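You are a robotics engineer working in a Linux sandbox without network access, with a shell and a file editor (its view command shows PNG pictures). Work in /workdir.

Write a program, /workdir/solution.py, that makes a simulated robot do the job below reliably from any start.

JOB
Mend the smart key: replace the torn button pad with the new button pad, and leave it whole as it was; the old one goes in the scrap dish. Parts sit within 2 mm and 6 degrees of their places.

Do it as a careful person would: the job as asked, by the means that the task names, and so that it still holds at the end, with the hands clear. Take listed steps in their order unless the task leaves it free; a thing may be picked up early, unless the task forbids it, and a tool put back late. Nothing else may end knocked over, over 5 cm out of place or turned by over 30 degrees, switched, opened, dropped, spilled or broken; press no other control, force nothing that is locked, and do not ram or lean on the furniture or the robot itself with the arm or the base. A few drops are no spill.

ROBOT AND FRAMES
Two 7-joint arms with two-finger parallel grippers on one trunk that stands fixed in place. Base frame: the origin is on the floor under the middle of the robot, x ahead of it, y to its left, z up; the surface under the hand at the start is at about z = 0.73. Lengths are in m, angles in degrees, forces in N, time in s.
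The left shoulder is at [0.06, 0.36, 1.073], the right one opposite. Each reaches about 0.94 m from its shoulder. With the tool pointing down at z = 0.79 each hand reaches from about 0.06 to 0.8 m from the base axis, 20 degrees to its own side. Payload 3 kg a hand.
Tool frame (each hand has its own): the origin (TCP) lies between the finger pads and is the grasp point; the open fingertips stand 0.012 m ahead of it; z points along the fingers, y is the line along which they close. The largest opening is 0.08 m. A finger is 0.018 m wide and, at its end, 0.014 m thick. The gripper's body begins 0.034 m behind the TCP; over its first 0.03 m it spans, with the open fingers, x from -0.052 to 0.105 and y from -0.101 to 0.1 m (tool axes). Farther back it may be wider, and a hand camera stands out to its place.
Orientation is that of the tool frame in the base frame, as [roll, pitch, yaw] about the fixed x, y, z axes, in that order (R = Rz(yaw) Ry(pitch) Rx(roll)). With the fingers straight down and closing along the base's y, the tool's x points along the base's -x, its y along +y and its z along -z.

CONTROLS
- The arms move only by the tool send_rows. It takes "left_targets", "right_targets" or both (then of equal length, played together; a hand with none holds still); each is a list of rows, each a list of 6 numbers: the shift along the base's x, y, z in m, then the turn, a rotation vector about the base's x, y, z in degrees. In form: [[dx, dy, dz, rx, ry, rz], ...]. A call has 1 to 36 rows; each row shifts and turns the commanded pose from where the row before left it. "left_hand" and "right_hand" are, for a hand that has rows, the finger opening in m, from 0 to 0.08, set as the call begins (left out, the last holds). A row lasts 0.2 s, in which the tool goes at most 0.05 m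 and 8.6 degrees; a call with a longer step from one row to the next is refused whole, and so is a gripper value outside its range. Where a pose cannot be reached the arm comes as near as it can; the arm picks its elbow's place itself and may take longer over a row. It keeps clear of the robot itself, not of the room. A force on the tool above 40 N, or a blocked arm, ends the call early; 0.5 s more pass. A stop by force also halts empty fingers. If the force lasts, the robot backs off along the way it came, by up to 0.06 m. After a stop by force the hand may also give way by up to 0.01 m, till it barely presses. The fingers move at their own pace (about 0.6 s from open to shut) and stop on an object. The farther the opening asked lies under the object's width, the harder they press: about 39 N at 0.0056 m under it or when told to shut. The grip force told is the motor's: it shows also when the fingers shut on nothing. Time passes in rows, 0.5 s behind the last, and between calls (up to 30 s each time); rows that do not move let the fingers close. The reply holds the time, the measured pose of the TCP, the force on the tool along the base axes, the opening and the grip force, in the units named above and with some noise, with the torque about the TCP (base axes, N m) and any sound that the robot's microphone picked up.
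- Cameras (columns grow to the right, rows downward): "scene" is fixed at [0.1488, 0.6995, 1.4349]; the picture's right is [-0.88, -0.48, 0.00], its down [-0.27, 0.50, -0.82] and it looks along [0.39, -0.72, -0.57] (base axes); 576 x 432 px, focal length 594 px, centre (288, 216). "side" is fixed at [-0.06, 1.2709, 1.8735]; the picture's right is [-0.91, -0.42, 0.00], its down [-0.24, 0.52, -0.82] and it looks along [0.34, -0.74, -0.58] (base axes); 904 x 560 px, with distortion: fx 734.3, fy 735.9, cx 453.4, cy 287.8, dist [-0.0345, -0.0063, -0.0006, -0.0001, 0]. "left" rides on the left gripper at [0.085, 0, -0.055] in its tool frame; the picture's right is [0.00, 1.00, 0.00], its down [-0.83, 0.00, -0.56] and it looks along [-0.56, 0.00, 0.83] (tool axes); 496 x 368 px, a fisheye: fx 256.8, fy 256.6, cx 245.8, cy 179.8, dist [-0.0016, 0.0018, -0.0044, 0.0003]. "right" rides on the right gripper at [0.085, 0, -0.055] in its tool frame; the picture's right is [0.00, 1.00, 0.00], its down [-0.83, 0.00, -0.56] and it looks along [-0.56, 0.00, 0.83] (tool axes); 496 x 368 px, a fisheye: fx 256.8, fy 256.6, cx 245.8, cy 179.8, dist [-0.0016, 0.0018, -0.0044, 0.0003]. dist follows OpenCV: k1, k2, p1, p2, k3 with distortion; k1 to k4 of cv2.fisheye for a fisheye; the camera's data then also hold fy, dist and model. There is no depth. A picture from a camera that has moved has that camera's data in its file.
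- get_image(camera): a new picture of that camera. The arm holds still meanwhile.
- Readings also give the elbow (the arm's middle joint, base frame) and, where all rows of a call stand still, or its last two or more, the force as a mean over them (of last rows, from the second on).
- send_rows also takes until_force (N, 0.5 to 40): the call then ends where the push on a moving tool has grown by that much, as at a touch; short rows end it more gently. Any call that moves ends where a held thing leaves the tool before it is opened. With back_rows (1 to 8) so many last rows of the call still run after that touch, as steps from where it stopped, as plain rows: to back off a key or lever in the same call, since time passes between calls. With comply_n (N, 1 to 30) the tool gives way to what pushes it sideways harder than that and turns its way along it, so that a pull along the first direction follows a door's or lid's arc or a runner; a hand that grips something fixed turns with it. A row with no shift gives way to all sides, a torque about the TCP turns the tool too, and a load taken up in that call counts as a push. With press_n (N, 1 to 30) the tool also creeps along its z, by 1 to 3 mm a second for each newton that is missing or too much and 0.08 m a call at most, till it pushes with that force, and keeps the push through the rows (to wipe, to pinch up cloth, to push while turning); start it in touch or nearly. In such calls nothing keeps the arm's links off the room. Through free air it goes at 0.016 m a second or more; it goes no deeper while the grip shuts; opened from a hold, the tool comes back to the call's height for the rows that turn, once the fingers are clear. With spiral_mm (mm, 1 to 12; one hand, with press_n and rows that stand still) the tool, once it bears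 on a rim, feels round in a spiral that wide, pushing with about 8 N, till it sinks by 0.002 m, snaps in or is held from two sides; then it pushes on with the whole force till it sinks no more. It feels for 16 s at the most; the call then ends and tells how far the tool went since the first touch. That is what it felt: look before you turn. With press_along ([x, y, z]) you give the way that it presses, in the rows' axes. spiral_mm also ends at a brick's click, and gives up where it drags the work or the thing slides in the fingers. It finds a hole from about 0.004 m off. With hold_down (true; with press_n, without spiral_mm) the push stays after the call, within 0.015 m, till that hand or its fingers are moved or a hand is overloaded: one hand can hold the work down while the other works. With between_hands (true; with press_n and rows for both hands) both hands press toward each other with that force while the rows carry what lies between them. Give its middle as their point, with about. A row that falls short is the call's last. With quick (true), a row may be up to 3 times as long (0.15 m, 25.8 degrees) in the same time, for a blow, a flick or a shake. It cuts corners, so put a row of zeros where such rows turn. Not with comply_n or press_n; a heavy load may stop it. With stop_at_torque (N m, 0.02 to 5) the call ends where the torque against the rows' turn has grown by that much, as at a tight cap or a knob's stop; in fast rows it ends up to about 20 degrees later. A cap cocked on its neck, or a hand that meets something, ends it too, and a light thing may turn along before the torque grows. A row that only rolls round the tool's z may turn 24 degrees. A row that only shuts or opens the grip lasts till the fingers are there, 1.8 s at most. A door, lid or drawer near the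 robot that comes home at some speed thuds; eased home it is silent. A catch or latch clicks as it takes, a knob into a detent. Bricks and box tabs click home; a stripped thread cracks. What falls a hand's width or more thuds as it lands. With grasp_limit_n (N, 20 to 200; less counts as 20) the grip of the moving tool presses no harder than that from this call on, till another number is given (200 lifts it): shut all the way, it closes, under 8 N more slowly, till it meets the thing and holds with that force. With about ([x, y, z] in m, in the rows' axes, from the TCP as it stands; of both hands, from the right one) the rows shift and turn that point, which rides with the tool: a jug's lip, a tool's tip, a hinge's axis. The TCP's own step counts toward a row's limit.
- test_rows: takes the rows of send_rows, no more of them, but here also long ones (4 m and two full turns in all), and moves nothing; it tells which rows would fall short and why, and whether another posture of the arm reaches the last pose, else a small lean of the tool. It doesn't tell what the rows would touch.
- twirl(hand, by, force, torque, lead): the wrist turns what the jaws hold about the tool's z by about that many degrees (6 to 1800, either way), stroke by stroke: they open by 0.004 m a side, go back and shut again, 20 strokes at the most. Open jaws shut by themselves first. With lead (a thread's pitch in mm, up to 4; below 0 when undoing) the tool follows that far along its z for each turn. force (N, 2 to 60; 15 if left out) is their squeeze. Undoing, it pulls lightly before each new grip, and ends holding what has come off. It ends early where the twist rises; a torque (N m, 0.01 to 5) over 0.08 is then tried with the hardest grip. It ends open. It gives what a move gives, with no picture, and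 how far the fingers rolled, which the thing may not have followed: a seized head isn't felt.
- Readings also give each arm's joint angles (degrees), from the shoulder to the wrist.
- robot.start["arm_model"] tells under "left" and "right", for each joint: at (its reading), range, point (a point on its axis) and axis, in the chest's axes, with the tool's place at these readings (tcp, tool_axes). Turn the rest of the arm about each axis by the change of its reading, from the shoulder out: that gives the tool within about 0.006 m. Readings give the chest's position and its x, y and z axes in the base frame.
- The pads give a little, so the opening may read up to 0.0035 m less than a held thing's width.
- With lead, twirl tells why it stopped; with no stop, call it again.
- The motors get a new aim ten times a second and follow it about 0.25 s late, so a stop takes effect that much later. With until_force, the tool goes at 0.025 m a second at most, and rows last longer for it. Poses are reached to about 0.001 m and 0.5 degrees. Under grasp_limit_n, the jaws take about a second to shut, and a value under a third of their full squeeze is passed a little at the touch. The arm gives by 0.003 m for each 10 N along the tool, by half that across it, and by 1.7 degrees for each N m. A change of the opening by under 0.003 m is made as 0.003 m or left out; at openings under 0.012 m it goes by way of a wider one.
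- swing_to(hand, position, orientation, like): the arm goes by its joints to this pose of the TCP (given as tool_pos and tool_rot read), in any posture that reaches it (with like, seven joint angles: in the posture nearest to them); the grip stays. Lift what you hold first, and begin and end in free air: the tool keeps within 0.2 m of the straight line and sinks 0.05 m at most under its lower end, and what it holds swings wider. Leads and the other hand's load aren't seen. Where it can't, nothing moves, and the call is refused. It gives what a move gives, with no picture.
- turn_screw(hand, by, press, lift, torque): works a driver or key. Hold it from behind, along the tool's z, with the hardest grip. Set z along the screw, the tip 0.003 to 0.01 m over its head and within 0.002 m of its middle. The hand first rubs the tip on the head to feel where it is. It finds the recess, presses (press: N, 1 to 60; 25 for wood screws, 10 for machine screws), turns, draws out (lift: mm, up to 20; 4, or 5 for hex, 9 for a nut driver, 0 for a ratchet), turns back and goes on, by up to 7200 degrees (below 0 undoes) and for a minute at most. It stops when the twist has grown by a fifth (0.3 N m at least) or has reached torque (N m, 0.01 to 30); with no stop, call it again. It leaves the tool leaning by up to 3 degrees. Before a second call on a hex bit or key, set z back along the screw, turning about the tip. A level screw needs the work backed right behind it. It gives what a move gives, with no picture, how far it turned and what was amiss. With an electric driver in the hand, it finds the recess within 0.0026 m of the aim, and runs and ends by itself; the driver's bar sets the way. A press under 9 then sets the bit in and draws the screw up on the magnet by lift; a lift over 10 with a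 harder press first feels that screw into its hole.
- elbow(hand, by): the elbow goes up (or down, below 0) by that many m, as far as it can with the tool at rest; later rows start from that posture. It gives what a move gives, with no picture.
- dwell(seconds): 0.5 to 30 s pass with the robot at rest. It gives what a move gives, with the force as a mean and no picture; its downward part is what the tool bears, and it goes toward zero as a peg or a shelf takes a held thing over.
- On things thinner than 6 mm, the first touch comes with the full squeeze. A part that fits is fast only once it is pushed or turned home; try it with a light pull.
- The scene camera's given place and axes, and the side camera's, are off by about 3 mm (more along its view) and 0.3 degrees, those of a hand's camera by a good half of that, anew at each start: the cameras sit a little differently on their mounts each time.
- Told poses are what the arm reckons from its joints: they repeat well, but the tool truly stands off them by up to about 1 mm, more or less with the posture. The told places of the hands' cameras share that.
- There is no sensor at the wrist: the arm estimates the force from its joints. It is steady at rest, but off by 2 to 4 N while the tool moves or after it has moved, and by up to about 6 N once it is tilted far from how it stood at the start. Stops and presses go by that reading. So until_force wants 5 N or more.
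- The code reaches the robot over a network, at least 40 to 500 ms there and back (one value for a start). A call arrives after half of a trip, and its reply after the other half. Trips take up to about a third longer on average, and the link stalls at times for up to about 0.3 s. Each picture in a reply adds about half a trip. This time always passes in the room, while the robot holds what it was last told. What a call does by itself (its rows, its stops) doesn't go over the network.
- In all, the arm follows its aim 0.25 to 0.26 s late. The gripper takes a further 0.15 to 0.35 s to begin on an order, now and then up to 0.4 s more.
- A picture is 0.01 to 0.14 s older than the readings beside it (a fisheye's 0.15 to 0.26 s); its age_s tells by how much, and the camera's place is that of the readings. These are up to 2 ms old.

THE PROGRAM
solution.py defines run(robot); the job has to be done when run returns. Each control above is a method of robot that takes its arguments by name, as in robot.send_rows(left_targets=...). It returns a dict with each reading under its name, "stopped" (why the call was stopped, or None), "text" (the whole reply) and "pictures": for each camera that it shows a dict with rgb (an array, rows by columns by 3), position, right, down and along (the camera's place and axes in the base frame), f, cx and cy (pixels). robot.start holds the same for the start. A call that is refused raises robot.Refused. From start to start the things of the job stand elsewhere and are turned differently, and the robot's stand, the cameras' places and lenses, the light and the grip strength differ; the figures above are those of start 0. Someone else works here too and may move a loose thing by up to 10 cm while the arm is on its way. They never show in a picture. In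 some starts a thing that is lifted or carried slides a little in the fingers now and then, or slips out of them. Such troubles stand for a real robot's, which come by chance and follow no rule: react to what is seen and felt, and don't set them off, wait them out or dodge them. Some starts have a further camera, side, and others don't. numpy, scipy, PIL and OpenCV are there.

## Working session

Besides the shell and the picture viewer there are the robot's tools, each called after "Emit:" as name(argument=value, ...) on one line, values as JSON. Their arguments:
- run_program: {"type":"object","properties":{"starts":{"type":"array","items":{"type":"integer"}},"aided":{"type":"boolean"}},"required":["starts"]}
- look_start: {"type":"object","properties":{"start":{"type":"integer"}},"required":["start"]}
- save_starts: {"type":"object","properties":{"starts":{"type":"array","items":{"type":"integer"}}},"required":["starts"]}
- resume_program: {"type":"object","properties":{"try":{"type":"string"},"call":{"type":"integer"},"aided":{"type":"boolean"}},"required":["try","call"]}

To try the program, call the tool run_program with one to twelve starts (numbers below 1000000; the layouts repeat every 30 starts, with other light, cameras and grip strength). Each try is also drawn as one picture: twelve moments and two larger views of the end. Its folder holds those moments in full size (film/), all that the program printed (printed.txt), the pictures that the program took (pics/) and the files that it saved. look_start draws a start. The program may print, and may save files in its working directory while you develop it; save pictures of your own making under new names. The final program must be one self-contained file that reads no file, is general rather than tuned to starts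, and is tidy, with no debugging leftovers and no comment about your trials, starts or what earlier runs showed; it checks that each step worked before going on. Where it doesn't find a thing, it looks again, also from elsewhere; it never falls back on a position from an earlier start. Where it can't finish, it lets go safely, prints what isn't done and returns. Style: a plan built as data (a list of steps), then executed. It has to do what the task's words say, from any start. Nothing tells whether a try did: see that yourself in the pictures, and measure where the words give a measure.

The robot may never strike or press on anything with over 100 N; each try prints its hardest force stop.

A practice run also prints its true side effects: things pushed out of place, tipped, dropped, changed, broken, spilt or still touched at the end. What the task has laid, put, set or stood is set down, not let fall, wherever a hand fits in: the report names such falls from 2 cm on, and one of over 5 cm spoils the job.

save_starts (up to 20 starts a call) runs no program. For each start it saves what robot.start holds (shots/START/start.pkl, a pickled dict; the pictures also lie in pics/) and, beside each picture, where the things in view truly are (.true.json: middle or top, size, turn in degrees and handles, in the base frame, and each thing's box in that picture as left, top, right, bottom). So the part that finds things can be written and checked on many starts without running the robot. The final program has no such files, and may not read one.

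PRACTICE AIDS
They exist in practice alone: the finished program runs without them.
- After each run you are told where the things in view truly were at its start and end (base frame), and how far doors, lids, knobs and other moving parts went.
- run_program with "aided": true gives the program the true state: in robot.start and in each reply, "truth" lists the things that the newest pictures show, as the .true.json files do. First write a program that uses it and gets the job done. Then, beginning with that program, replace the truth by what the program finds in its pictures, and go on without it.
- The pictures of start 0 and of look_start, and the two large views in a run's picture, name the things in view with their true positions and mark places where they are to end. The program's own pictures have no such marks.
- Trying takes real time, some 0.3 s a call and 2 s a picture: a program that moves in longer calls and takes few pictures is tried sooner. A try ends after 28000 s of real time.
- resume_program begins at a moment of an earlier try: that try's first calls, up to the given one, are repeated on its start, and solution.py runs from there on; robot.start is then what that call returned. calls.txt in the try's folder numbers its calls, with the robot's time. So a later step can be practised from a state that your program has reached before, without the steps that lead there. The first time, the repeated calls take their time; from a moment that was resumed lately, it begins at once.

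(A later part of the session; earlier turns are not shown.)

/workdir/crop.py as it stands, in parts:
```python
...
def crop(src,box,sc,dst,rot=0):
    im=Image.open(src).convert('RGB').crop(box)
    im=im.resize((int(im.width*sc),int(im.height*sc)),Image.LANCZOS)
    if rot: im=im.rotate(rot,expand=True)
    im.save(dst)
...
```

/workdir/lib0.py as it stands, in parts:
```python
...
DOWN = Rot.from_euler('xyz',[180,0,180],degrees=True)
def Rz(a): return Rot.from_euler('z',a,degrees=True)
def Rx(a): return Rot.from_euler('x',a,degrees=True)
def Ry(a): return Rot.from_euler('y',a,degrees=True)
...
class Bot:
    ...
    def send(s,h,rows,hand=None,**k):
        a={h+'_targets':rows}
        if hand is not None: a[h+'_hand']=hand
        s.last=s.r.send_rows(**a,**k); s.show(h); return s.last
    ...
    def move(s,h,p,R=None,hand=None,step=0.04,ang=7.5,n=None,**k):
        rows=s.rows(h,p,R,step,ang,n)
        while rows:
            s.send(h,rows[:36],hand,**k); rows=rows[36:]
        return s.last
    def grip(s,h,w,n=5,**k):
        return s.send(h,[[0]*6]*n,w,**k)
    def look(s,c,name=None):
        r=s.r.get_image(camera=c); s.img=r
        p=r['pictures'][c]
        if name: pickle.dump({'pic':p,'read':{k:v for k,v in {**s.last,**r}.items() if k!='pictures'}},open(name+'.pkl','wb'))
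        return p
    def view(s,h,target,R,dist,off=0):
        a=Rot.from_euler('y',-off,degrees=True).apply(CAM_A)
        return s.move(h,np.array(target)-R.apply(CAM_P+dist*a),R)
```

Emit:
run_program(starts=[0], aided=true)

```text
start 0: the program ran to its end; ended at 37 s after 32 calls; force stops 0; side effects: none; picture: runs/004_start0/film.png
truly, at the start (base frame, m): new button pad middle [0.331, -0.014, 0.747], turned -62.0 degrees; smart key cover middle [0.465, -0.01, 0.763], turned -90.0 degrees; scrap top [0.607, -0.016, 0.734], turned -87.0 degrees; smart key leaflet middle [0.806, 0.136, 0.863], turned -91.0 degrees; smart key shell middle [0.465, -0.003, 0.757], turned -90.0 degrees; polishing cloth middle [0.507, 0.353, 0.755], its own corners [[0.464, 0.328, 0.748], [0.518, 0.255, 0.733], [0.56, 0.352, 0.733], [0.444, 0.466, 0.733]], 22% lying open; scrap dish middle [0.607, -0.016, 0.74], turned -87.0 degrees; open plastic bag middle [0.8, -0.195, 0.789]; pad rest middle [0.331, -0.014, 0.738], turned -62.0 degrees; small plastic bag middle [0.808, -0.302, 0.744]
truly, at the end (base frame, m): new button pad middle [0.331, -0.014, 0.747], turned -62.0 degrees; smart key cover middle [0.465, -0.01, 0.763], turned -90.0 degrees; scrap top [0.607, -0.016, 0.734], turned -87.0 degrees; smart key leaflet middle [0.806, 0.136, 0.863], turned -91.0 degrees; scrap dish middle [0.607, -0.016, 0.74], turned -87.0 degrees; smart key shell middle [0.465, -0.003, 0.757], turned -90.0 degrees; polishing cloth middle [0.507, 0.353, 0.755], its own corners [[0.464, 0.328, 0.748], [0.518, 0.255, 0.733], [0.56, 0.352, 0.733], [0.444, 0.466, 0.733]], 22% lying open; open plastic bag middle [0.8, -0.195, 0.789]; pad rest middle [0.331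, -0.014, 0.738], turned -62.0 degrees; small plastic bag middle [0.808, -0.302, 0.744]
 -0.0049, 0.9002]
right_tool_rot: [-179.9, 0.0, -180.0]
right_ft_force: [0.6, -1.2, 0.3]
right_torque: [0.13, 0.03, 0.06]
right_finger_gap: 0.0799
right_grip_force: 0.0
right_joint angles: [22.7, 13.9, 18.5, 129.3, -7.3, 37.8, 46.5]
right_elbow: [0.19, -0.2771, 1.3612]
right joints allow a turn about the tool's z of: [80.0, -290.0]
chest position: [-0.0002, -0.0003, 1.0732]
chest axes: [[1.0, 0.0001, 0.0002], [-0.0001, 1.0, 0.0002], [-0.0002, -0.0002, 1.0]]
dict_keys(['stopped', 'text', 'taken', 'truth', 'pictures'])
t 4.7 right [0.4652, -0.0055, 0.83] [180.0, 0.0, -179.9] F [-2.1, 0.2, 1.2] T [-0.06, -0.14, 0.08] gap 0.0799 0.1 stop None [] []
t 5.8 right [0.4649, -0.0041, 0.8004] [180.0, 0.0, -179.9] F [-1.4, -0.7, 1.0] T [0.05, -0.2, -0.03] gap 0.0799 0.0 stop None [] []
t 7.2 right [0.5306, -0.0057, 0.7994] [-180.0, -0.2, -180.0] F [-1.5, -1.4, 0.7] T [0.19, -0.19, 0.05] gap 0.0799 0.0 stop None [] []
t 10.8 right [0.4656, -0.0042, 0.8] [-179.8, 0.1, -90.0] F [0.5, -1.3, 1.7] T [0.14, 0.08, 0.12] gap 0.0799 0.1 stop None [] []
t 12.1 right [0.4644, 0.0502, 0.7993] [179.7, -0.2, -90.3] F [-1.1, -1.6, -0.4] T [0.19, -0.24, -0.02] gap 0.0799 0.0 stop None [] []
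t 14.3 right [0.4653, -0.0052, 0.8008] [179.9, 0.4, -135.0] F [-1.6, -1.4, 0.4] T [0.17, -0.29, 0.05] gap 0.0799 0.1 stop None [] []
t 17.9 right [0.4654, -0.0051, 0.7993] [-179.9, -0.1, 135.0] F [-0.6, 0.2, 0.7] T [-0.03, -0.11, -0.05] gap 0.0799 0.1 stop None [] []
t 20.3 right [0.4645, -0.0047, 0.7999] [-179.8, 0.1, 90.0] F [0.2, -0.4, 0.0] T [-0.02, 0.02, -0.03] gap 0.0799 0.3 stop None [] []
t 21.5 right [0.4651, 0.0188, 0.8] [179.8, -0.1, 89.9] F [-0.4, -2.2, -1.3] T [0.26, -0.11, 0.02] gap 0.0799 0.0 stop None [] []
t 25.0 right [0.3301, -0.013, 0.7891] [-180.0, 0.2, -179.5] F [0.1, -1.4, 1.8] T [0.28, 0.03, -0.08] gap 0.0799 0.0 stop None [] []
t 28.0 right [0.4496, -0.3005, 1.0009] [179.8, -0.2, 179.9] F [-1.4, 0.5, -1.1] T [-0.19, -0.18, 0.07] gap 0.0799 0.1 stop None [] []
t 30.2 left [0.6604, 0.2207, 0.9799] [179.9, 14.8, -179.9] F [0.5, -0.6, 0.1] T [0.14, -0.16, 0.06] gap 0.0799 0.0 stop None [] []
t 32.1 left [0.6795, 0.0687, 0.9801] [-180.0, 15.3, 179.7] F [1.2, 0.0, -1.0] T [0.14, 0.01, 0.0] gap 0.0799 0.1 stop None [] []
t 34.4 left [0.64, 0.2414, 0.8604] [-179.8, 14.9, -179.8] F [0.9, 0.0, -1.2] T [0.04, -0.07, 0.07] gap 0.0799 0.2 stop None [] []
t 36.3 left [0.6395, 0.0986, 0.8603] [-180.0, 14.8, -179.9] F [-0.8, -0.9, -0.9] T [0.16, -0.18, 0.04] gap 0.0799 0.0 stop None [] []
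```

```bash
cd /workdir; cat > mont.py <<'E'
import sys,pickle,numpy as np
from PIL import Image, ImageDraw
def load(f):
    if f.endswith('.pkl'): return Image.fromarray(pickle.load(open(f,'rb'))['pic']['rgb'])
    return Image.open(f).convert('RGB')
def mont(files,dst,cols=2,sc=1.5,box=None,gamma=1):
    ims=[]
    for f in files:
        im=load(f)
        if box: im=im.crop(box)
        if gamma!=1: im=Image.fromarray((255*(np.asarray(im)/255.)**gamma).astype('uint8'))
        im=im.resize((int(im.width*sc),int(im.height*sc)),Image.BICUBIC)
        ImageDraw.Draw(im).text((4,4),'/'.join(f.split('/')[-3:]),fill=(255,255,0))
        ims.append(im)
    w=max(i.width for i in ims); h=max(i.height for i in ims)
    M=Image.new('RGB',(w*cols,h*((len(ims)+cols-1)//cols)))
    for i,im in enumerate(ims): M.paste(im,((i%cols)*w,(i//cols)*h))
    M.save(dst)
if __name__=='__main__':
    import argparse
    p=argparse.ArgumentParser(); p.add_argument('dst'); p.add_argument('files',nargs='+'); p.add_argument('-c',type=int,default=2); p.add_argument('-s',type=float,default=1.5); p.add_argument('-b'); p.add_argument('-g',type=float,default=1)
    a=p.parse_args()
    mont(a.files,a.dst,a.c,a.s,tuple(map(int,a.b.split(','))) if a.b else None,a.g)
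E
R=runs/004_start0; python3 mont.py v/a.png $R/a{0,1,2,3}.pkl -s 1.6 -g 0.75;  python3 mont.py v/b.png $R/a{4,6,8,10}.pkl -s 1.6 -g 0.75; python3 mont.py v/c.png $R/l{0,1,2,3}.pkl -s 1.6
```

```text
(no output)
```

View /workdir/v/a.png

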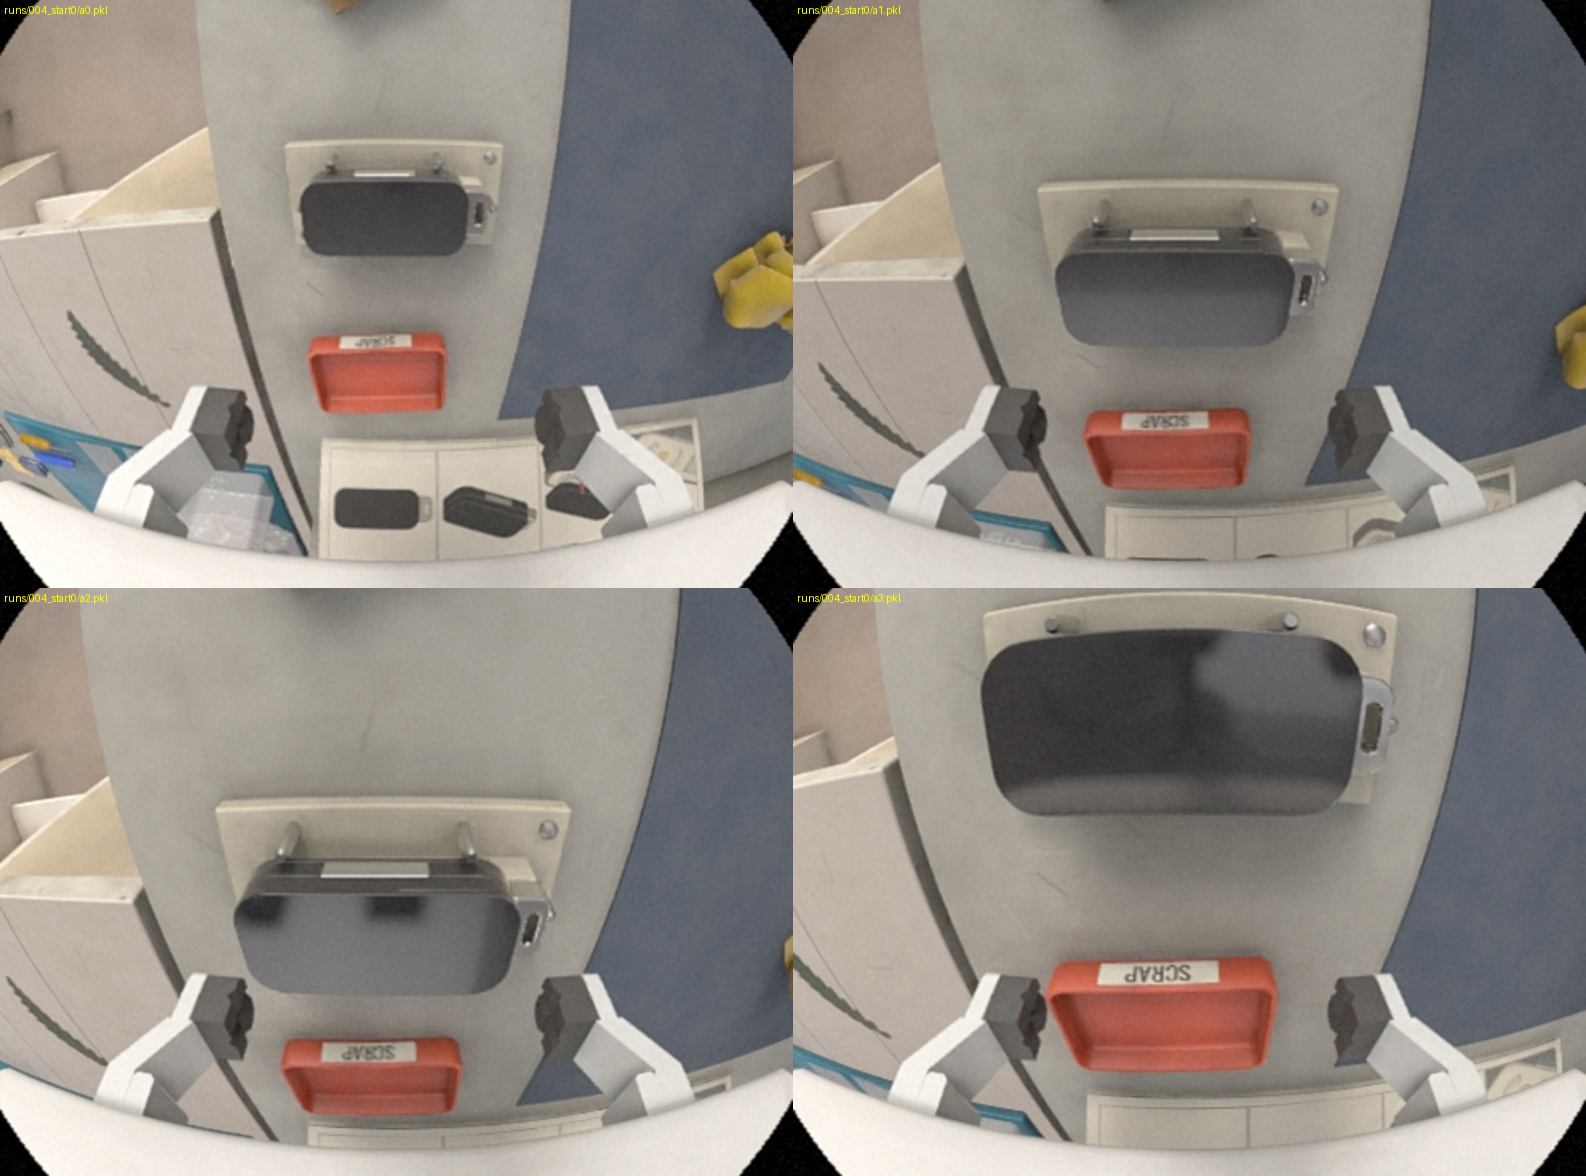

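View /workdir/v/b.png

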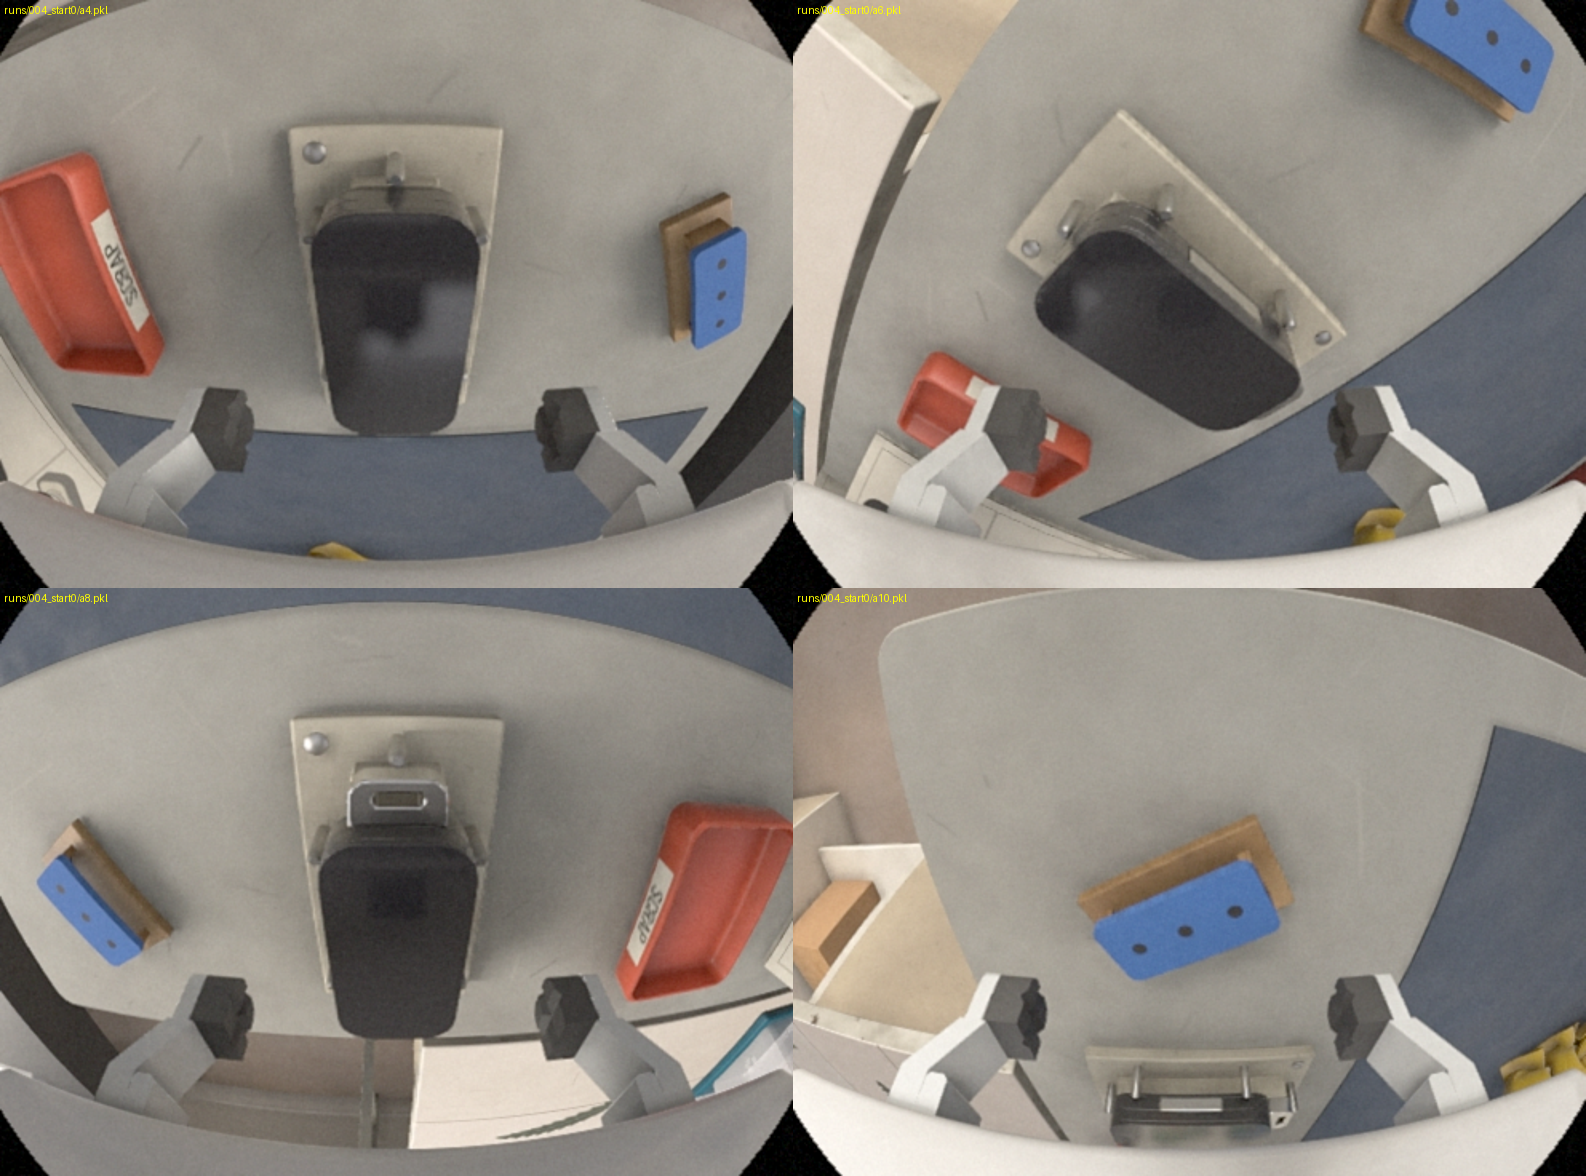

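View /workdir/v/c.png

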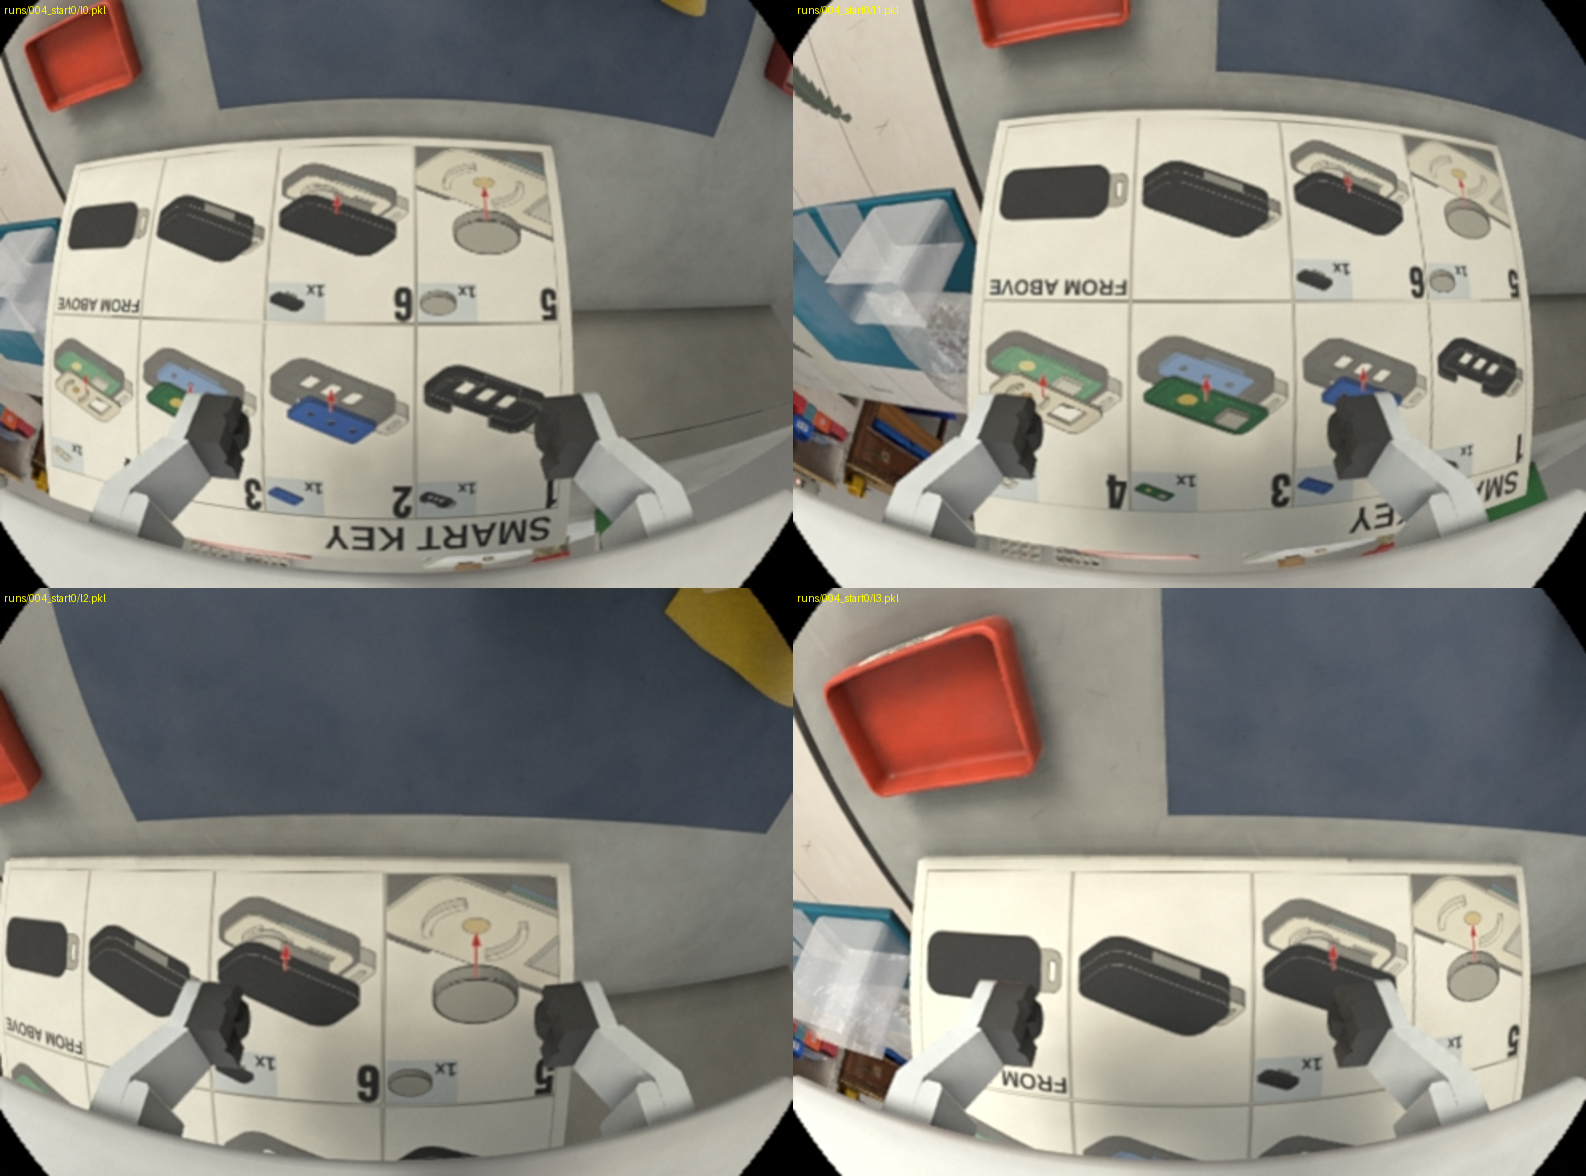

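```bash
cd /workdir; cat >> lib0.py <<'E'
    def truth(s,names=None):
        for t in s.img.get('truth',[]):
            if any(w in t['name'] for w in ('bag','leaflet','cloth','screwdriver','work board')): continue
            print('    ',t['name'],t.get('centre',t.get('top')),t.get('size'),t.get('yaw'),t.get('tilt'),t.get('foot_top_z'))
E
cat > main.py <<'E'
def run(robot):
    b=Bot(robot)
    R=Rz(90)*DOWN
    b.move('left',[0.55,0.30,1.06],DOWN)
    b.move('right',[0.465,-0.010,0.83],R,0.06)
    b.move('left',[0.465,0.16,0.80],Rx(-45)*Rz(-90)*DOWN)
    b.look('left','l0')
    b.move('right',[0.465,-0.010,0.772],R,step=0.02); b.look('right','a0')
    b.grip('right',0.0,6,grasp_limit_n=40); b.look('right','a1'); b.look('left','l1')
    for i in range(6):
        b.send('right',[[0,0,0.001,0,0,0]]*2+[[0]*6]*2); print(b.last['text'] if i==0 else '')
        b.look('left','l%d'%(i+2)); b.truth()
    b.send('right',[[0,0,0.01,0,0,0]]*4); b.look('right','a2'); b.look('left','l9'); b.truth()
E
cat lib0.py main.py > solution.py
```

```text
(no output)
```

Emit:
run_program(starts=[0], aided=true)

```text
start 0: the program ran to its end; ended at 25 s after 24 calls; force stops 0; side effects: sk shell was pushed out of place; sk cover is still touched; picture: runs/005_start0/film.png
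truly, at the start (base frame, m): new button pad middle [0.331, -0.014, 0.747], turned -62.0 degrees; smart key cover middle [0.465, -0.01, 0.763], turned -90.0 degrees; scrap top [0.607, -0.016, 0.734], turned -87.0 degrees; smart key leaflet middle [0.806, 0.136, 0.863], turned -91.0 degrees; smart key shell middle [0.465, -0.003, 0.757], turned -90.0 degrees; polishing cloth middle [0.507, 0.353, 0.755], its own corners [[0.464, 0.328, 0.748], [0.518, 0.255, 0.733], [0.56, 0.352, 0.733], [0.444, 0.466, 0.733]], 22% lying open; scrap dish middle [0.607, -0.016, 0.74], turned -87.0 degrees; open plastic bag middle [0.8, -0.195, 0.789]; pad rest middle [0.331, -0.014, 0.738], turned -62.0 degrees; small plastic bag middle [0.808, -0.302, 0.744]
truly, at the end (base frame, m): new button pad middle [0.331, -0.014, 0.747], turned -62.0 degrees; smart key cover middle [0.465, -0.01, 0.815], turned -90.0 degrees; torn button pad middle [0.465, -0.01, 0.808], turned -90.0 degrees; scrap top [0.607, -0.016, 0.734], turned -87.0 degrees; smart key shell middle [0.465, -0.003, 0.809], turned -90.0 degrees; pad rest middle [0.331, -0.014, 0.738], turned -62.0 degrees; scrap dish middle [0.607, -0.016, 0.74], turned -87.0 degrees; polishing cloth middle [0.507, 0.353, 0.755], its own corners [[0.464, 0.328, 0.748], [0.518, 0.255, 0.733], [0.56, 0.352, 0.733], [0.444, 0.466, 0.733]], 22% lying open; smart key leaflet middle [0.806, 0.136, 0.863], turned -91.0 degrees; open plastic bag middle [0.8, -0.195, 0.789]
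-1.4] T [0.04, -0.08, -0.07] gap 0.0413 39.3 stop None [] []

     new button pad [0.331, -0.014, 0.747] [0.056, 0.028, 0.006] -62.0 0 [0.744, 0.75]
     smart key cover [0.465, -0.01, 0.77] [0.084, 0.042, 0.016] -90.0 0 [0.762, 0.779]
     scrap [0.607, -0.016, 0.734] [0.094, 0.064] -87.0 None None
     smart key shell [0.465, -0.003, 0.765] [0.097, 0.042, 0.01] -90.0 0 [0.76, 0.77]
     pad rest [0.331, -0.014, 0.738] [0.068, 0.036, 0.016] -62.0 0 [0.73, 0.746]
     scrap dish [0.607, -0.016, 0.74] [0.1, 0.07, 0.02] -87.0 0 [0.73, 0.75]
t 21.1 right [0.4649, -0.0099, 0.7824] [179.9, -0.1, -89.9] F [-0.5, -0.4, -1.8] T [0.05, -0.09, -0.01] gap 0.0413 38.0 stop None [] []

     new button pad [0.331, -0.014, 0.747] [0.056, 0.028, 0.006] -62.0 0 [0.744, 0.75]
     smart key cover [0.465, -0.01, 0.773] [0.084, 0.042, 0.016] -90.0 0 [0.765, 0.781]
     scrap [0.607, -0.016, 0.734] [0.094, 0.064] -87.0 None None
     smart key shell [0.465, -0.003, 0.767] [0.097, 0.042, 0.01] -90.0 0 [0.762, 0.772]
     pad rest [0.331, -0.014, 0.738] [0.068, 0.036, 0.016] -62.0 0 [0.73, 0.746]
     scrap dish [0.607, -0.016, 0.74] [0.1, 0.07, 0.02] -87.0 0 [0.73, 0.75]
t 22.8 right [0.4647, -0.0097, 0.784] [179.9, -0.1, -89.9] F [-0.2, -1.1, -1.2] T [0.09, -0.18, -0.09] gap 0.0413 38.9 stop None [] []

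     new button pad [0.331, -0.014, 0.747] [0.056, 0.028, 0.006] -62.0 0 [0.744, 0.75]
     smart key cover [0.465, -0.01, 0.775] [0.084, 0.042, 0.016] -90.0 0 [0.767, 0.783]
     scrap [0.607, -0.016, 0.734] [0.094, 0.064] -87.0 None None
     smart key shell [0.465, -0.003, 0.769] [0.097, 0.042, 0.01] -90.0 0 [0.764, 0.774]
     pad rest [0.331, -0.014, 0.738] [0.068, 0.036, 0.016] -62.0 0 [0.73, 0.746]
     scrap dish [0.607, -0.016, 0.74] [0.1, 0.07, 0.02] -87.0 0 [0.73, 0.75]
t 24.6 right [0.4649, -0.0098, 0.8244] [179.9, -0.1, -89.9] F [-0.9, 1.1, -1.7] T [-0.08, -0.15, -0.08] gap 0.0413 38.9 stop None [] []
     new button pad [0.331, -0.014, 0.747] [0.056, 0.028, 0.006] -62.0 0 [0.744, 0.75]
     smart key cover [0.465, -0.01, 0.815] [0.084, 0.042, 0.016] -90.0 0 [0.807, 0.823]
     torn button pad [0.465, -0.01, 0.808] [0.056, 0.028, 0.006] -90.0 0 [0.805, 0.811]
     scrap [0.607, -0.016, 0.734] [0.094, 0.064] -87.0 None None
     smart key shell [0.465, -0.003, 0.809] [0.097, 0.042, 0.01] -90.0 0 [0.804, 0.814]
     pad rest [0.331, -0.014, 0.738] [0.068, 0.036, 0.016] -62.0 0 [0.73, 0.746]
     scrap dish [0.607, -0.016, 0.74] [0.1, 0.07, 0.02] -87.0 0 [0.73, 0.75]
```

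```bash
cd /workdir; R=runs/005_start0; python3 mont.py v/a.png $R/{l0,l1,a1,l9}.pkl -s 1.6 -g 0.75; grep -n "^t " $R/printed.txt | head -12
```

```text
1:t 1.2 left [0.5495, 0.3002, 1.0602] [-179.8, 0.1, -180.0] F [0.6, 0.4, 0.1] T [-0.03, -0.17, 0.01] gap 0.0799 0.0 stop None [] []
2:t 4.3 right [0.4644, -0.0102, 0.8304] [-179.9, 0.0, -89.6] F [-1.1, -2.0, -0.1] T [0.27, -0.25, 0.05] gap 0.06 0.1 stop None [] []
3:t 7.9 left [0.4642, 0.1596, 0.801] [180.0, 45.0, 89.9] F [-1.2, -0.3, -3.1] T [-0.06, -0.3, 0.18] gap 0.0799 0.0 stop None [] []
4:t 9.4 right [0.4648, -0.0096, 0.7718] [179.9, -0.1, -89.9] F [-1.5, -1.0, 0.3] T [0.09, -0.19, -0.09] gap 0.06 0.1 stop None [] []
5:t 12.0 right [0.4649, -0.0098, 0.772] [179.9, 0.0, -89.9] F [-1.5, -0.6, 0.3] T [0.08, -0.21, -0.09] gap 0.0413 39.5 stop None [] []
6:t 14.0 right [0.465, -0.0099, 0.7739] [179.9, -0.1, -89.9] F [-0.5, 0.2, -0.4] T [-0.15, -0.06, -0.09] gap 0.0413 39.3 stop None [] []
35:t 15.8 right [0.4647, -0.0098, 0.7763] [179.9, -0.1, -89.9] F [-0.8, 0.2, -1.2] T [-0.08, -0.1, -0.03] gap 0.0413 38.5 stop None [] []
43:t 17.5 right [0.4647, -0.0098, 0.7777] [179.9, -0.1, -89.9] F [-0.8, -0.3, -2.2] T [-0.08, -0.15, -0.13] gap 0.0413 39.0 stop None [] []
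51:t 19.3 right [0.4647, -0.0096, 0.7796] [179.9, -0.1, -89.9] F [-1.0, -0.7, -1.4] T [0.04, -0.08, -0.07] gap 0.0413 39.3 stop None [] []
59:t 21.1 right [0.4649, -0.0099, 0.7824] [179.9, -0.1, -89.9] F [-0.5, -0.4, -1.8] T [0.05, -0.09, -0.01] gap 0.0413 38.0 stop None [] []
67:t 22.8 right [0.4647, -0.0097, 0.784] [179.9, -0.1, -89.9] F [-0.2, -1.1, -1.2] T [0.09, -0.18, -0.09] gap 0.0413 38.9 stop None [] []
75:t 24.6 right [0.4649, -0.0098, 0.8244] [179.9, -0.1, -89.9] F [-0.9, 1.1, -1.7] T [-0.08, -0.15, -0.08] gap 0.0413 38.9 stop None [] []
```

View /workdir/v/a.png

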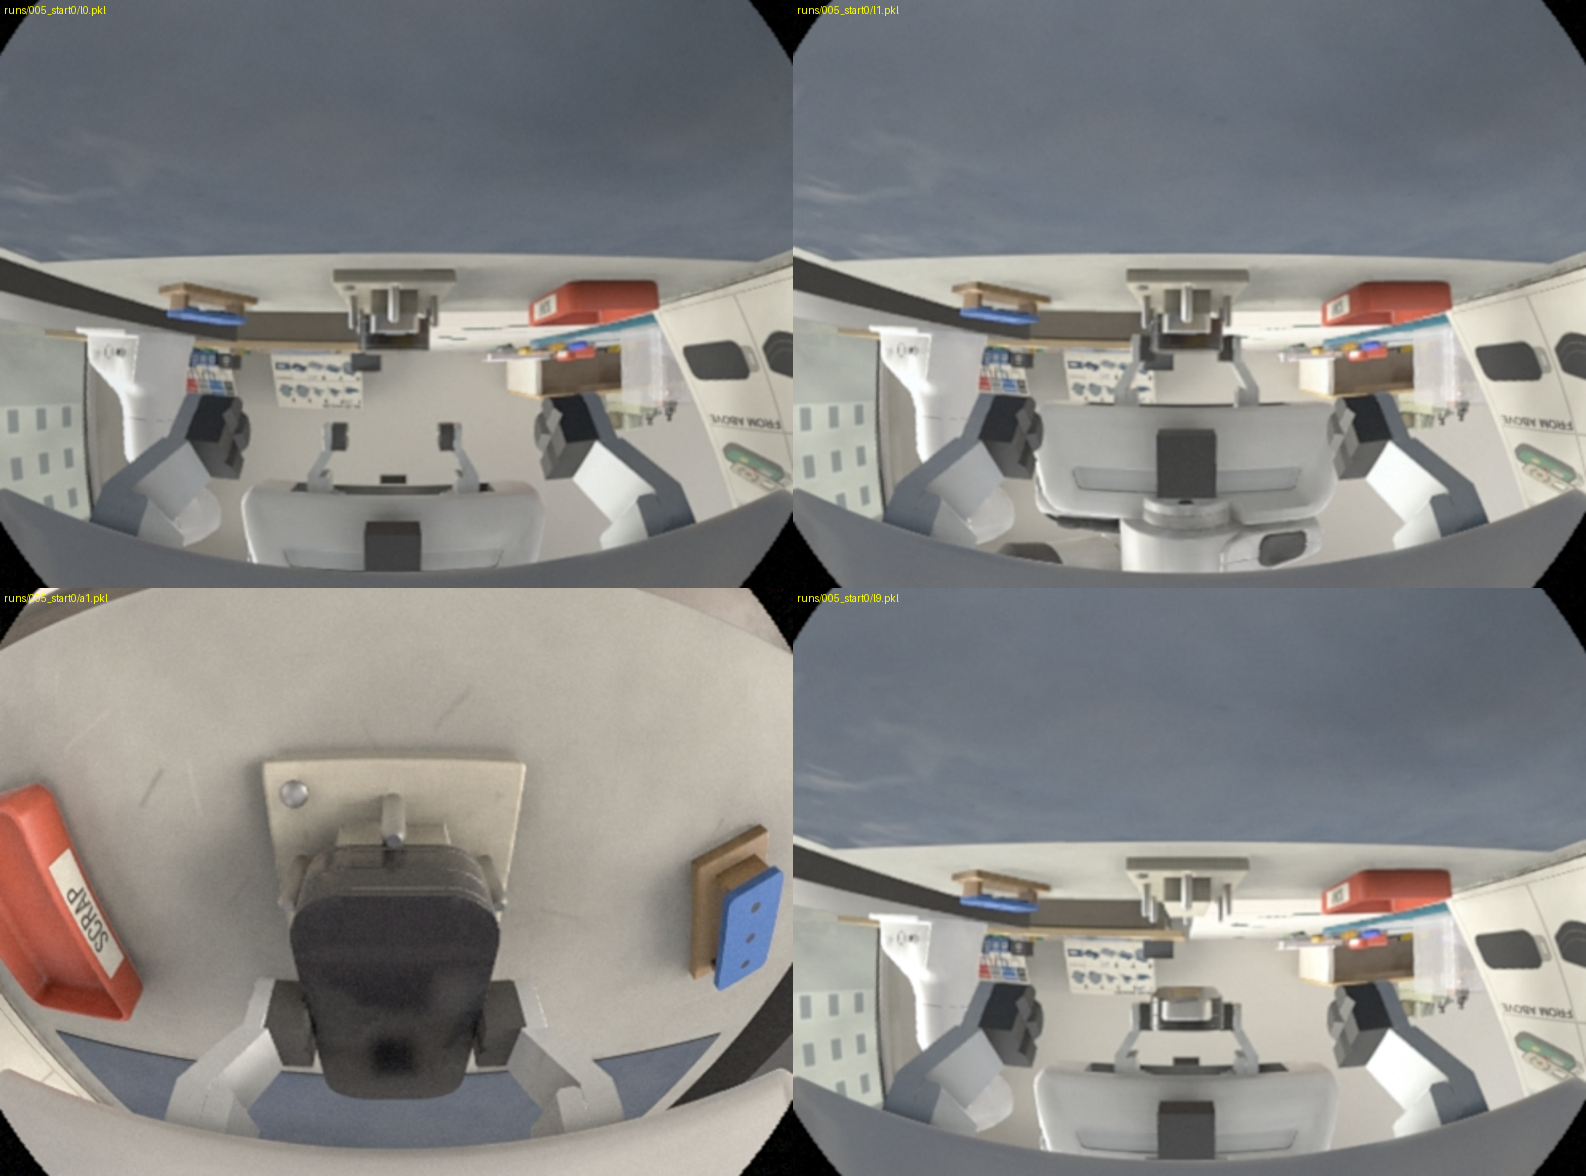

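View /workdir/runs/005_start0/film.png

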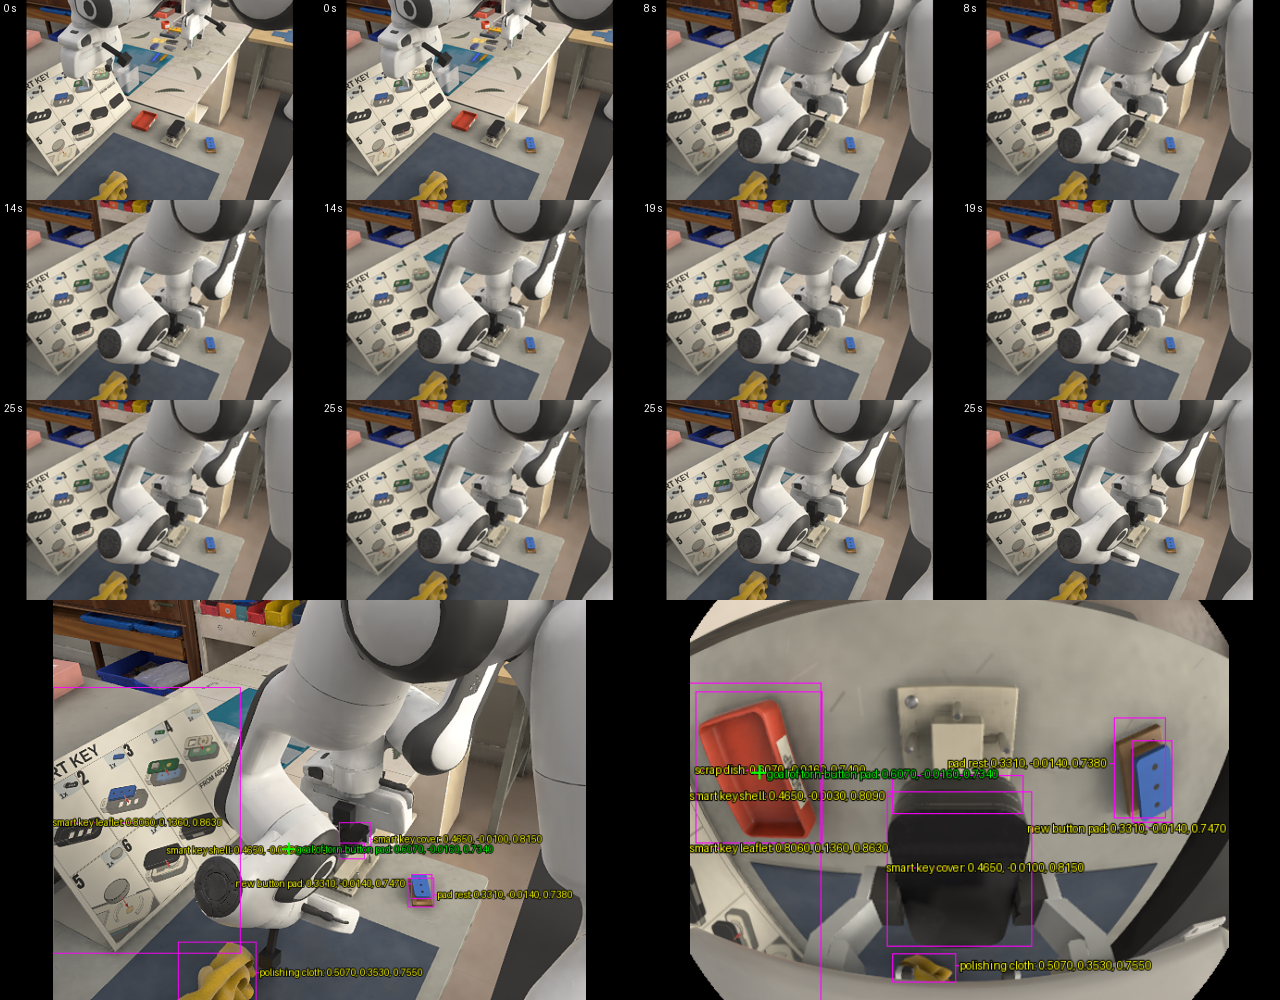

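```bash
cd /workdir; cat > main.py <<'E'
def run(robot):
    b=Bot(robot)
    R=Rz(90)*DOWN
    b.move('left',[0.55,0.30,1.06],DOWN)
    b.move('right',[0.465,-0.04,0.98],DOWN,0.0)
    RL=Rx(-56)*Rz(-90)*DOWN
    b.view('left',[0.465,-0.04,1.0],RL,0.30); b.look('left','l0')
    b.move('right',[0.465,-0.04,0.98],R,0.0);b.look('left','l1')
    b.view('left',[0.465,-0.04,0.99],RL,0.19); b.look('left','l2')
    b.grip('right',0.04); b.look('left','l3')
    b.move('right',[0.465,-0.04,0.98],Rx(30)*R,0.04);b.look('left','l4')
    b.view('left',[0.465,-0.04,1.0],RL,0.30)
    b.move('right',[0.465,-0.010,0.83],R,0.06)
    b.move('right',[0.465,-0.010,0.772],R,step=0.02)
    b.grip('right',0.0,6,grasp_limit_n=40)
    b.move('right',[0.465,-0.010,0.82],R,step=0.01)
    b.move('right',[0.465,-0.2,0.95],R,step=0.03)
    b.move('left',[0.465,0.0,0.90],DOWN)
    b.move('left',[0.465,-0.003,0.79],DOWN); b.look('left','j0')
    b.move('left',[0.52,-0.003,0.79],DOWN); b.look('left','j1')
    b.move('left',[0.465,-0.003,0.79],Rz(-90)*DOWN); b.look('left','j2')
    b.move('left',[0.465,-0.003,0.79],Rz(-45)*DOWN); b.look('left','j3')
    b.move('left',[0.40,-0.003,0.80],Ry(-35)*DOWN); b.look('left','j4')
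E
cat lib0.py main.py > solution.py
```

```text
(no output)
```

Emit:
run_program(starts=[0], aided=true)

```text
start 0: the program ran to its end; ended at 43 s after 29 calls; force stops 0; side effects: sk shell was pushed out of place; sk cover is still touched; picture: runs/006_start0/film.png
truly, at the start (base frame, m): new button pad middle [0.331, -0.014, 0.747], turned -62.0 degrees; smart key cover middle [0.465, -0.01, 0.763], turned -90.0 degrees; scrap top [0.607, -0.016, 0.734], turned -87.0 degrees; smart key leaflet middle [0.806, 0.136, 0.863], turned -91.0 degrees; smart key shell middle [0.465, -0.003, 0.757], turned -90.0 degrees; polishing cloth middle [0.507, 0.353, 0.755], its own corners [[0.464, 0.328, 0.748], [0.518, 0.255, 0.733], [0.56, 0.352, 0.733], [0.444, 0.466, 0.733]], 22% lying open; scrap dish middle [0.607, -0.016, 0.74], turned -87.0 degrees; open plastic bag middle [0.8, -0.195, 0.789]; pad rest middle [0.331, -0.014, 0.738], turned -62.0 degrees; small plastic bag middle [0.808, -0.302, 0.744]
truly, at the end (base frame, m): new button pad middle [0.331, -0.014, 0.747], turned -62.0 degrees; smart key cover middle [0.465, -0.2, 0.94], turned -90.0 degrees; scrap top [0.607, -0.016, 0.734], turned -87.0 degrees; smart key shell middle [0.465, -0.193, 0.935], turned -90.0 degrees; pad rest middle [0.331, -0.014, 0.738], turned -62.0 degrees; scrap dish middle [0.607, -0.016, 0.74], turned -87.0 degrees; open plastic bag middle [0.8, -0.195, 0.789]; polishing cloth middle [0.507, 0.353, 0.755], its own corners [[0.464, 0.328, 0.748], [0.518, 0.255, 0.733], [0.56, 0.352, 0.733], [0.444, 0.466, 0.733]], 22% lying open; small plastic bag middle [0.808, -0.302, 0.744]; smart key leaflet middle [0.806, 0.136, 0.863], turned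 -91.0 degrees; small plastic bag middle [0.813, -0.385, 0.744]
t 1.2 left [0.5498, 0.3002, 1.0591] [-179.8, 0.1, -180.0] F [0.6, 0.3, 0.6] T [-0.07, -0.15, 0.04] gap 0.0799 0.0 stop None [] []
t 2.9 right [0.4645, -0.04, 0.9791] [-179.8, -0.1, 179.7] F [-2.0, -1.5, 1.4] T [0.07, -0.35, -0.04] gap 0.0 30.4 stop None [] []
t 6.4 left [0.4658, 0.167, 1.0394] [-179.9, 56.0, 90.1] F [-0.1, 0.6, -5.2] T [-0.29, -0.31, 0.27] gap 0.0799 0.0 stop None [] []
t 10.0 right [0.4645, -0.04, 0.9796] [179.8, -0.2, -89.5] F [-0.2, -1.1, 2.0] T [0.03, -0.2, 0.05] gap 0.0 29.4 stop None [] []
t 11.5 left [0.4644, 0.0566, 1.0282] [179.4, 55.9, 89.5] F [-1.3, 0.5, -4.8] T [-0.35, -0.35, 0.45] gap 0.0799 0.0 stop None [] []
t 13.9 right [0.4645, -0.04, 0.9797] [179.9, -0.2, -89.7] F [0.2, 0.2, 1.8] T [-0.13, -0.09, 0.02] gap 0.0401 0.0 stop None [] []
t 15.8 right [0.4649, -0.0402, 0.9808] [-179.6, 30.2, -90.2] F [-0.5, 0.1, 0.0] T [-0.03, -0.24, -0.09] gap 0.0401 0.1 stop None [] []
t 18.1 left [0.4654, 0.1662, 1.0384] [-179.8, 56.2, 90.3] F [0.3, 1.2, -4.2] T [-0.3, -0.27, 0.18] gap 0.0799 0.0 stop None [] []
t 19.8 right [0.4656, -0.0107, 0.8296] [179.6, 0.1, -90.0] F [-0.6, 0.1, 2.7] T [0.01, -0.17, 0.05] gap 0.06 0.1 stop None [] []
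t 21.1 right [0.4646, -0.0094, 0.7723] [-180.0, 0.4, -90.0] F [-0.1, -0.8, 0.7] T [0.0, -0.06, 0.03] gap 0.06 0.0 stop None [] []
t 23.4 right [0.4646, -0.0096, 0.7724] [-179.8, 0.0, -89.9] F [0.0, -1.4, 0.2] T [0.14, -0.07, -0.05] gap 0.0413 38.8 stop None [] []
t 25.1 right [0.4647, -0.0101, 0.8192] [179.7, -0.2, -89.9] F [-0.2, -0.9, -0.6] T [0.22, 0.01, -0.09] gap 0.0413 38.9 stop None [] []
t 27.4 right [0.4642, -0.1999, 0.9505] [180.0, 0.3, -90.0] F [-0.4, 0.1, -1.9] T [-0.05, -0.09, 0.01] gap 0.0413 38.9 stop None [] []
t 31.7 left [0.4655, 0.0002, 0.9003] [-179.9, -0.2, 179.8] F [-0.5, -1.0, -0.3] T [0.13, -0.15, -0.01] gap 0.0799 0.2 stop None [] []
t 33.0 left [0.4645, -0.0029, 0.7902] [-179.9, 0.3, -179.6] F [-0.8, -0.6, -0.2] T [0.08, -0.16, 0.09] gap 0.0799 0.1 stop None [] []
t 34.3 left [0.5205, -0.003, 0.7896] [-179.6, -0.3, 179.8] F [-0.8, -0.7, -1.2] T [0.07, -0.17, -0.03] gap 0.0799 0.0 stop None [] []
t 37.7 left [0.4647, -0.0035, 0.7897] [179.4, 0.2, 89.8] F [-0.1, -0.3, -0.3] T [0.07, -0.11, 0.04] gap 0.0799 0.1 stop None [] []
t 40.0 left [0.465, -0.0023, 0.7893] [-179.7, 0.0, 135.2] F [0.5, -0.3, -2.0] T [0.05, -0.15, -0.04] gap 0.0799 0.2 stop None [] []
t 42.8 left [0.4, -0.0033, 0.8] [-179.8, 35.0, -179.6] F [1.7, -2.1, -0.7] T [0.29, -0.11, 0.1] gap 0.0799 0.0 stop None [] []
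```

```bash
cd /workdir; R=runs/006_start0; python3 mont.py v/a.png $R/{l0,l1,l2,l3}.pkl -s 1.6 -g 0.75;  python3 mont.py v/b.png $R/{j0,j1,j2,j4}.pkl -s 1.6 -g 0.9
```

```text
(no output)
```

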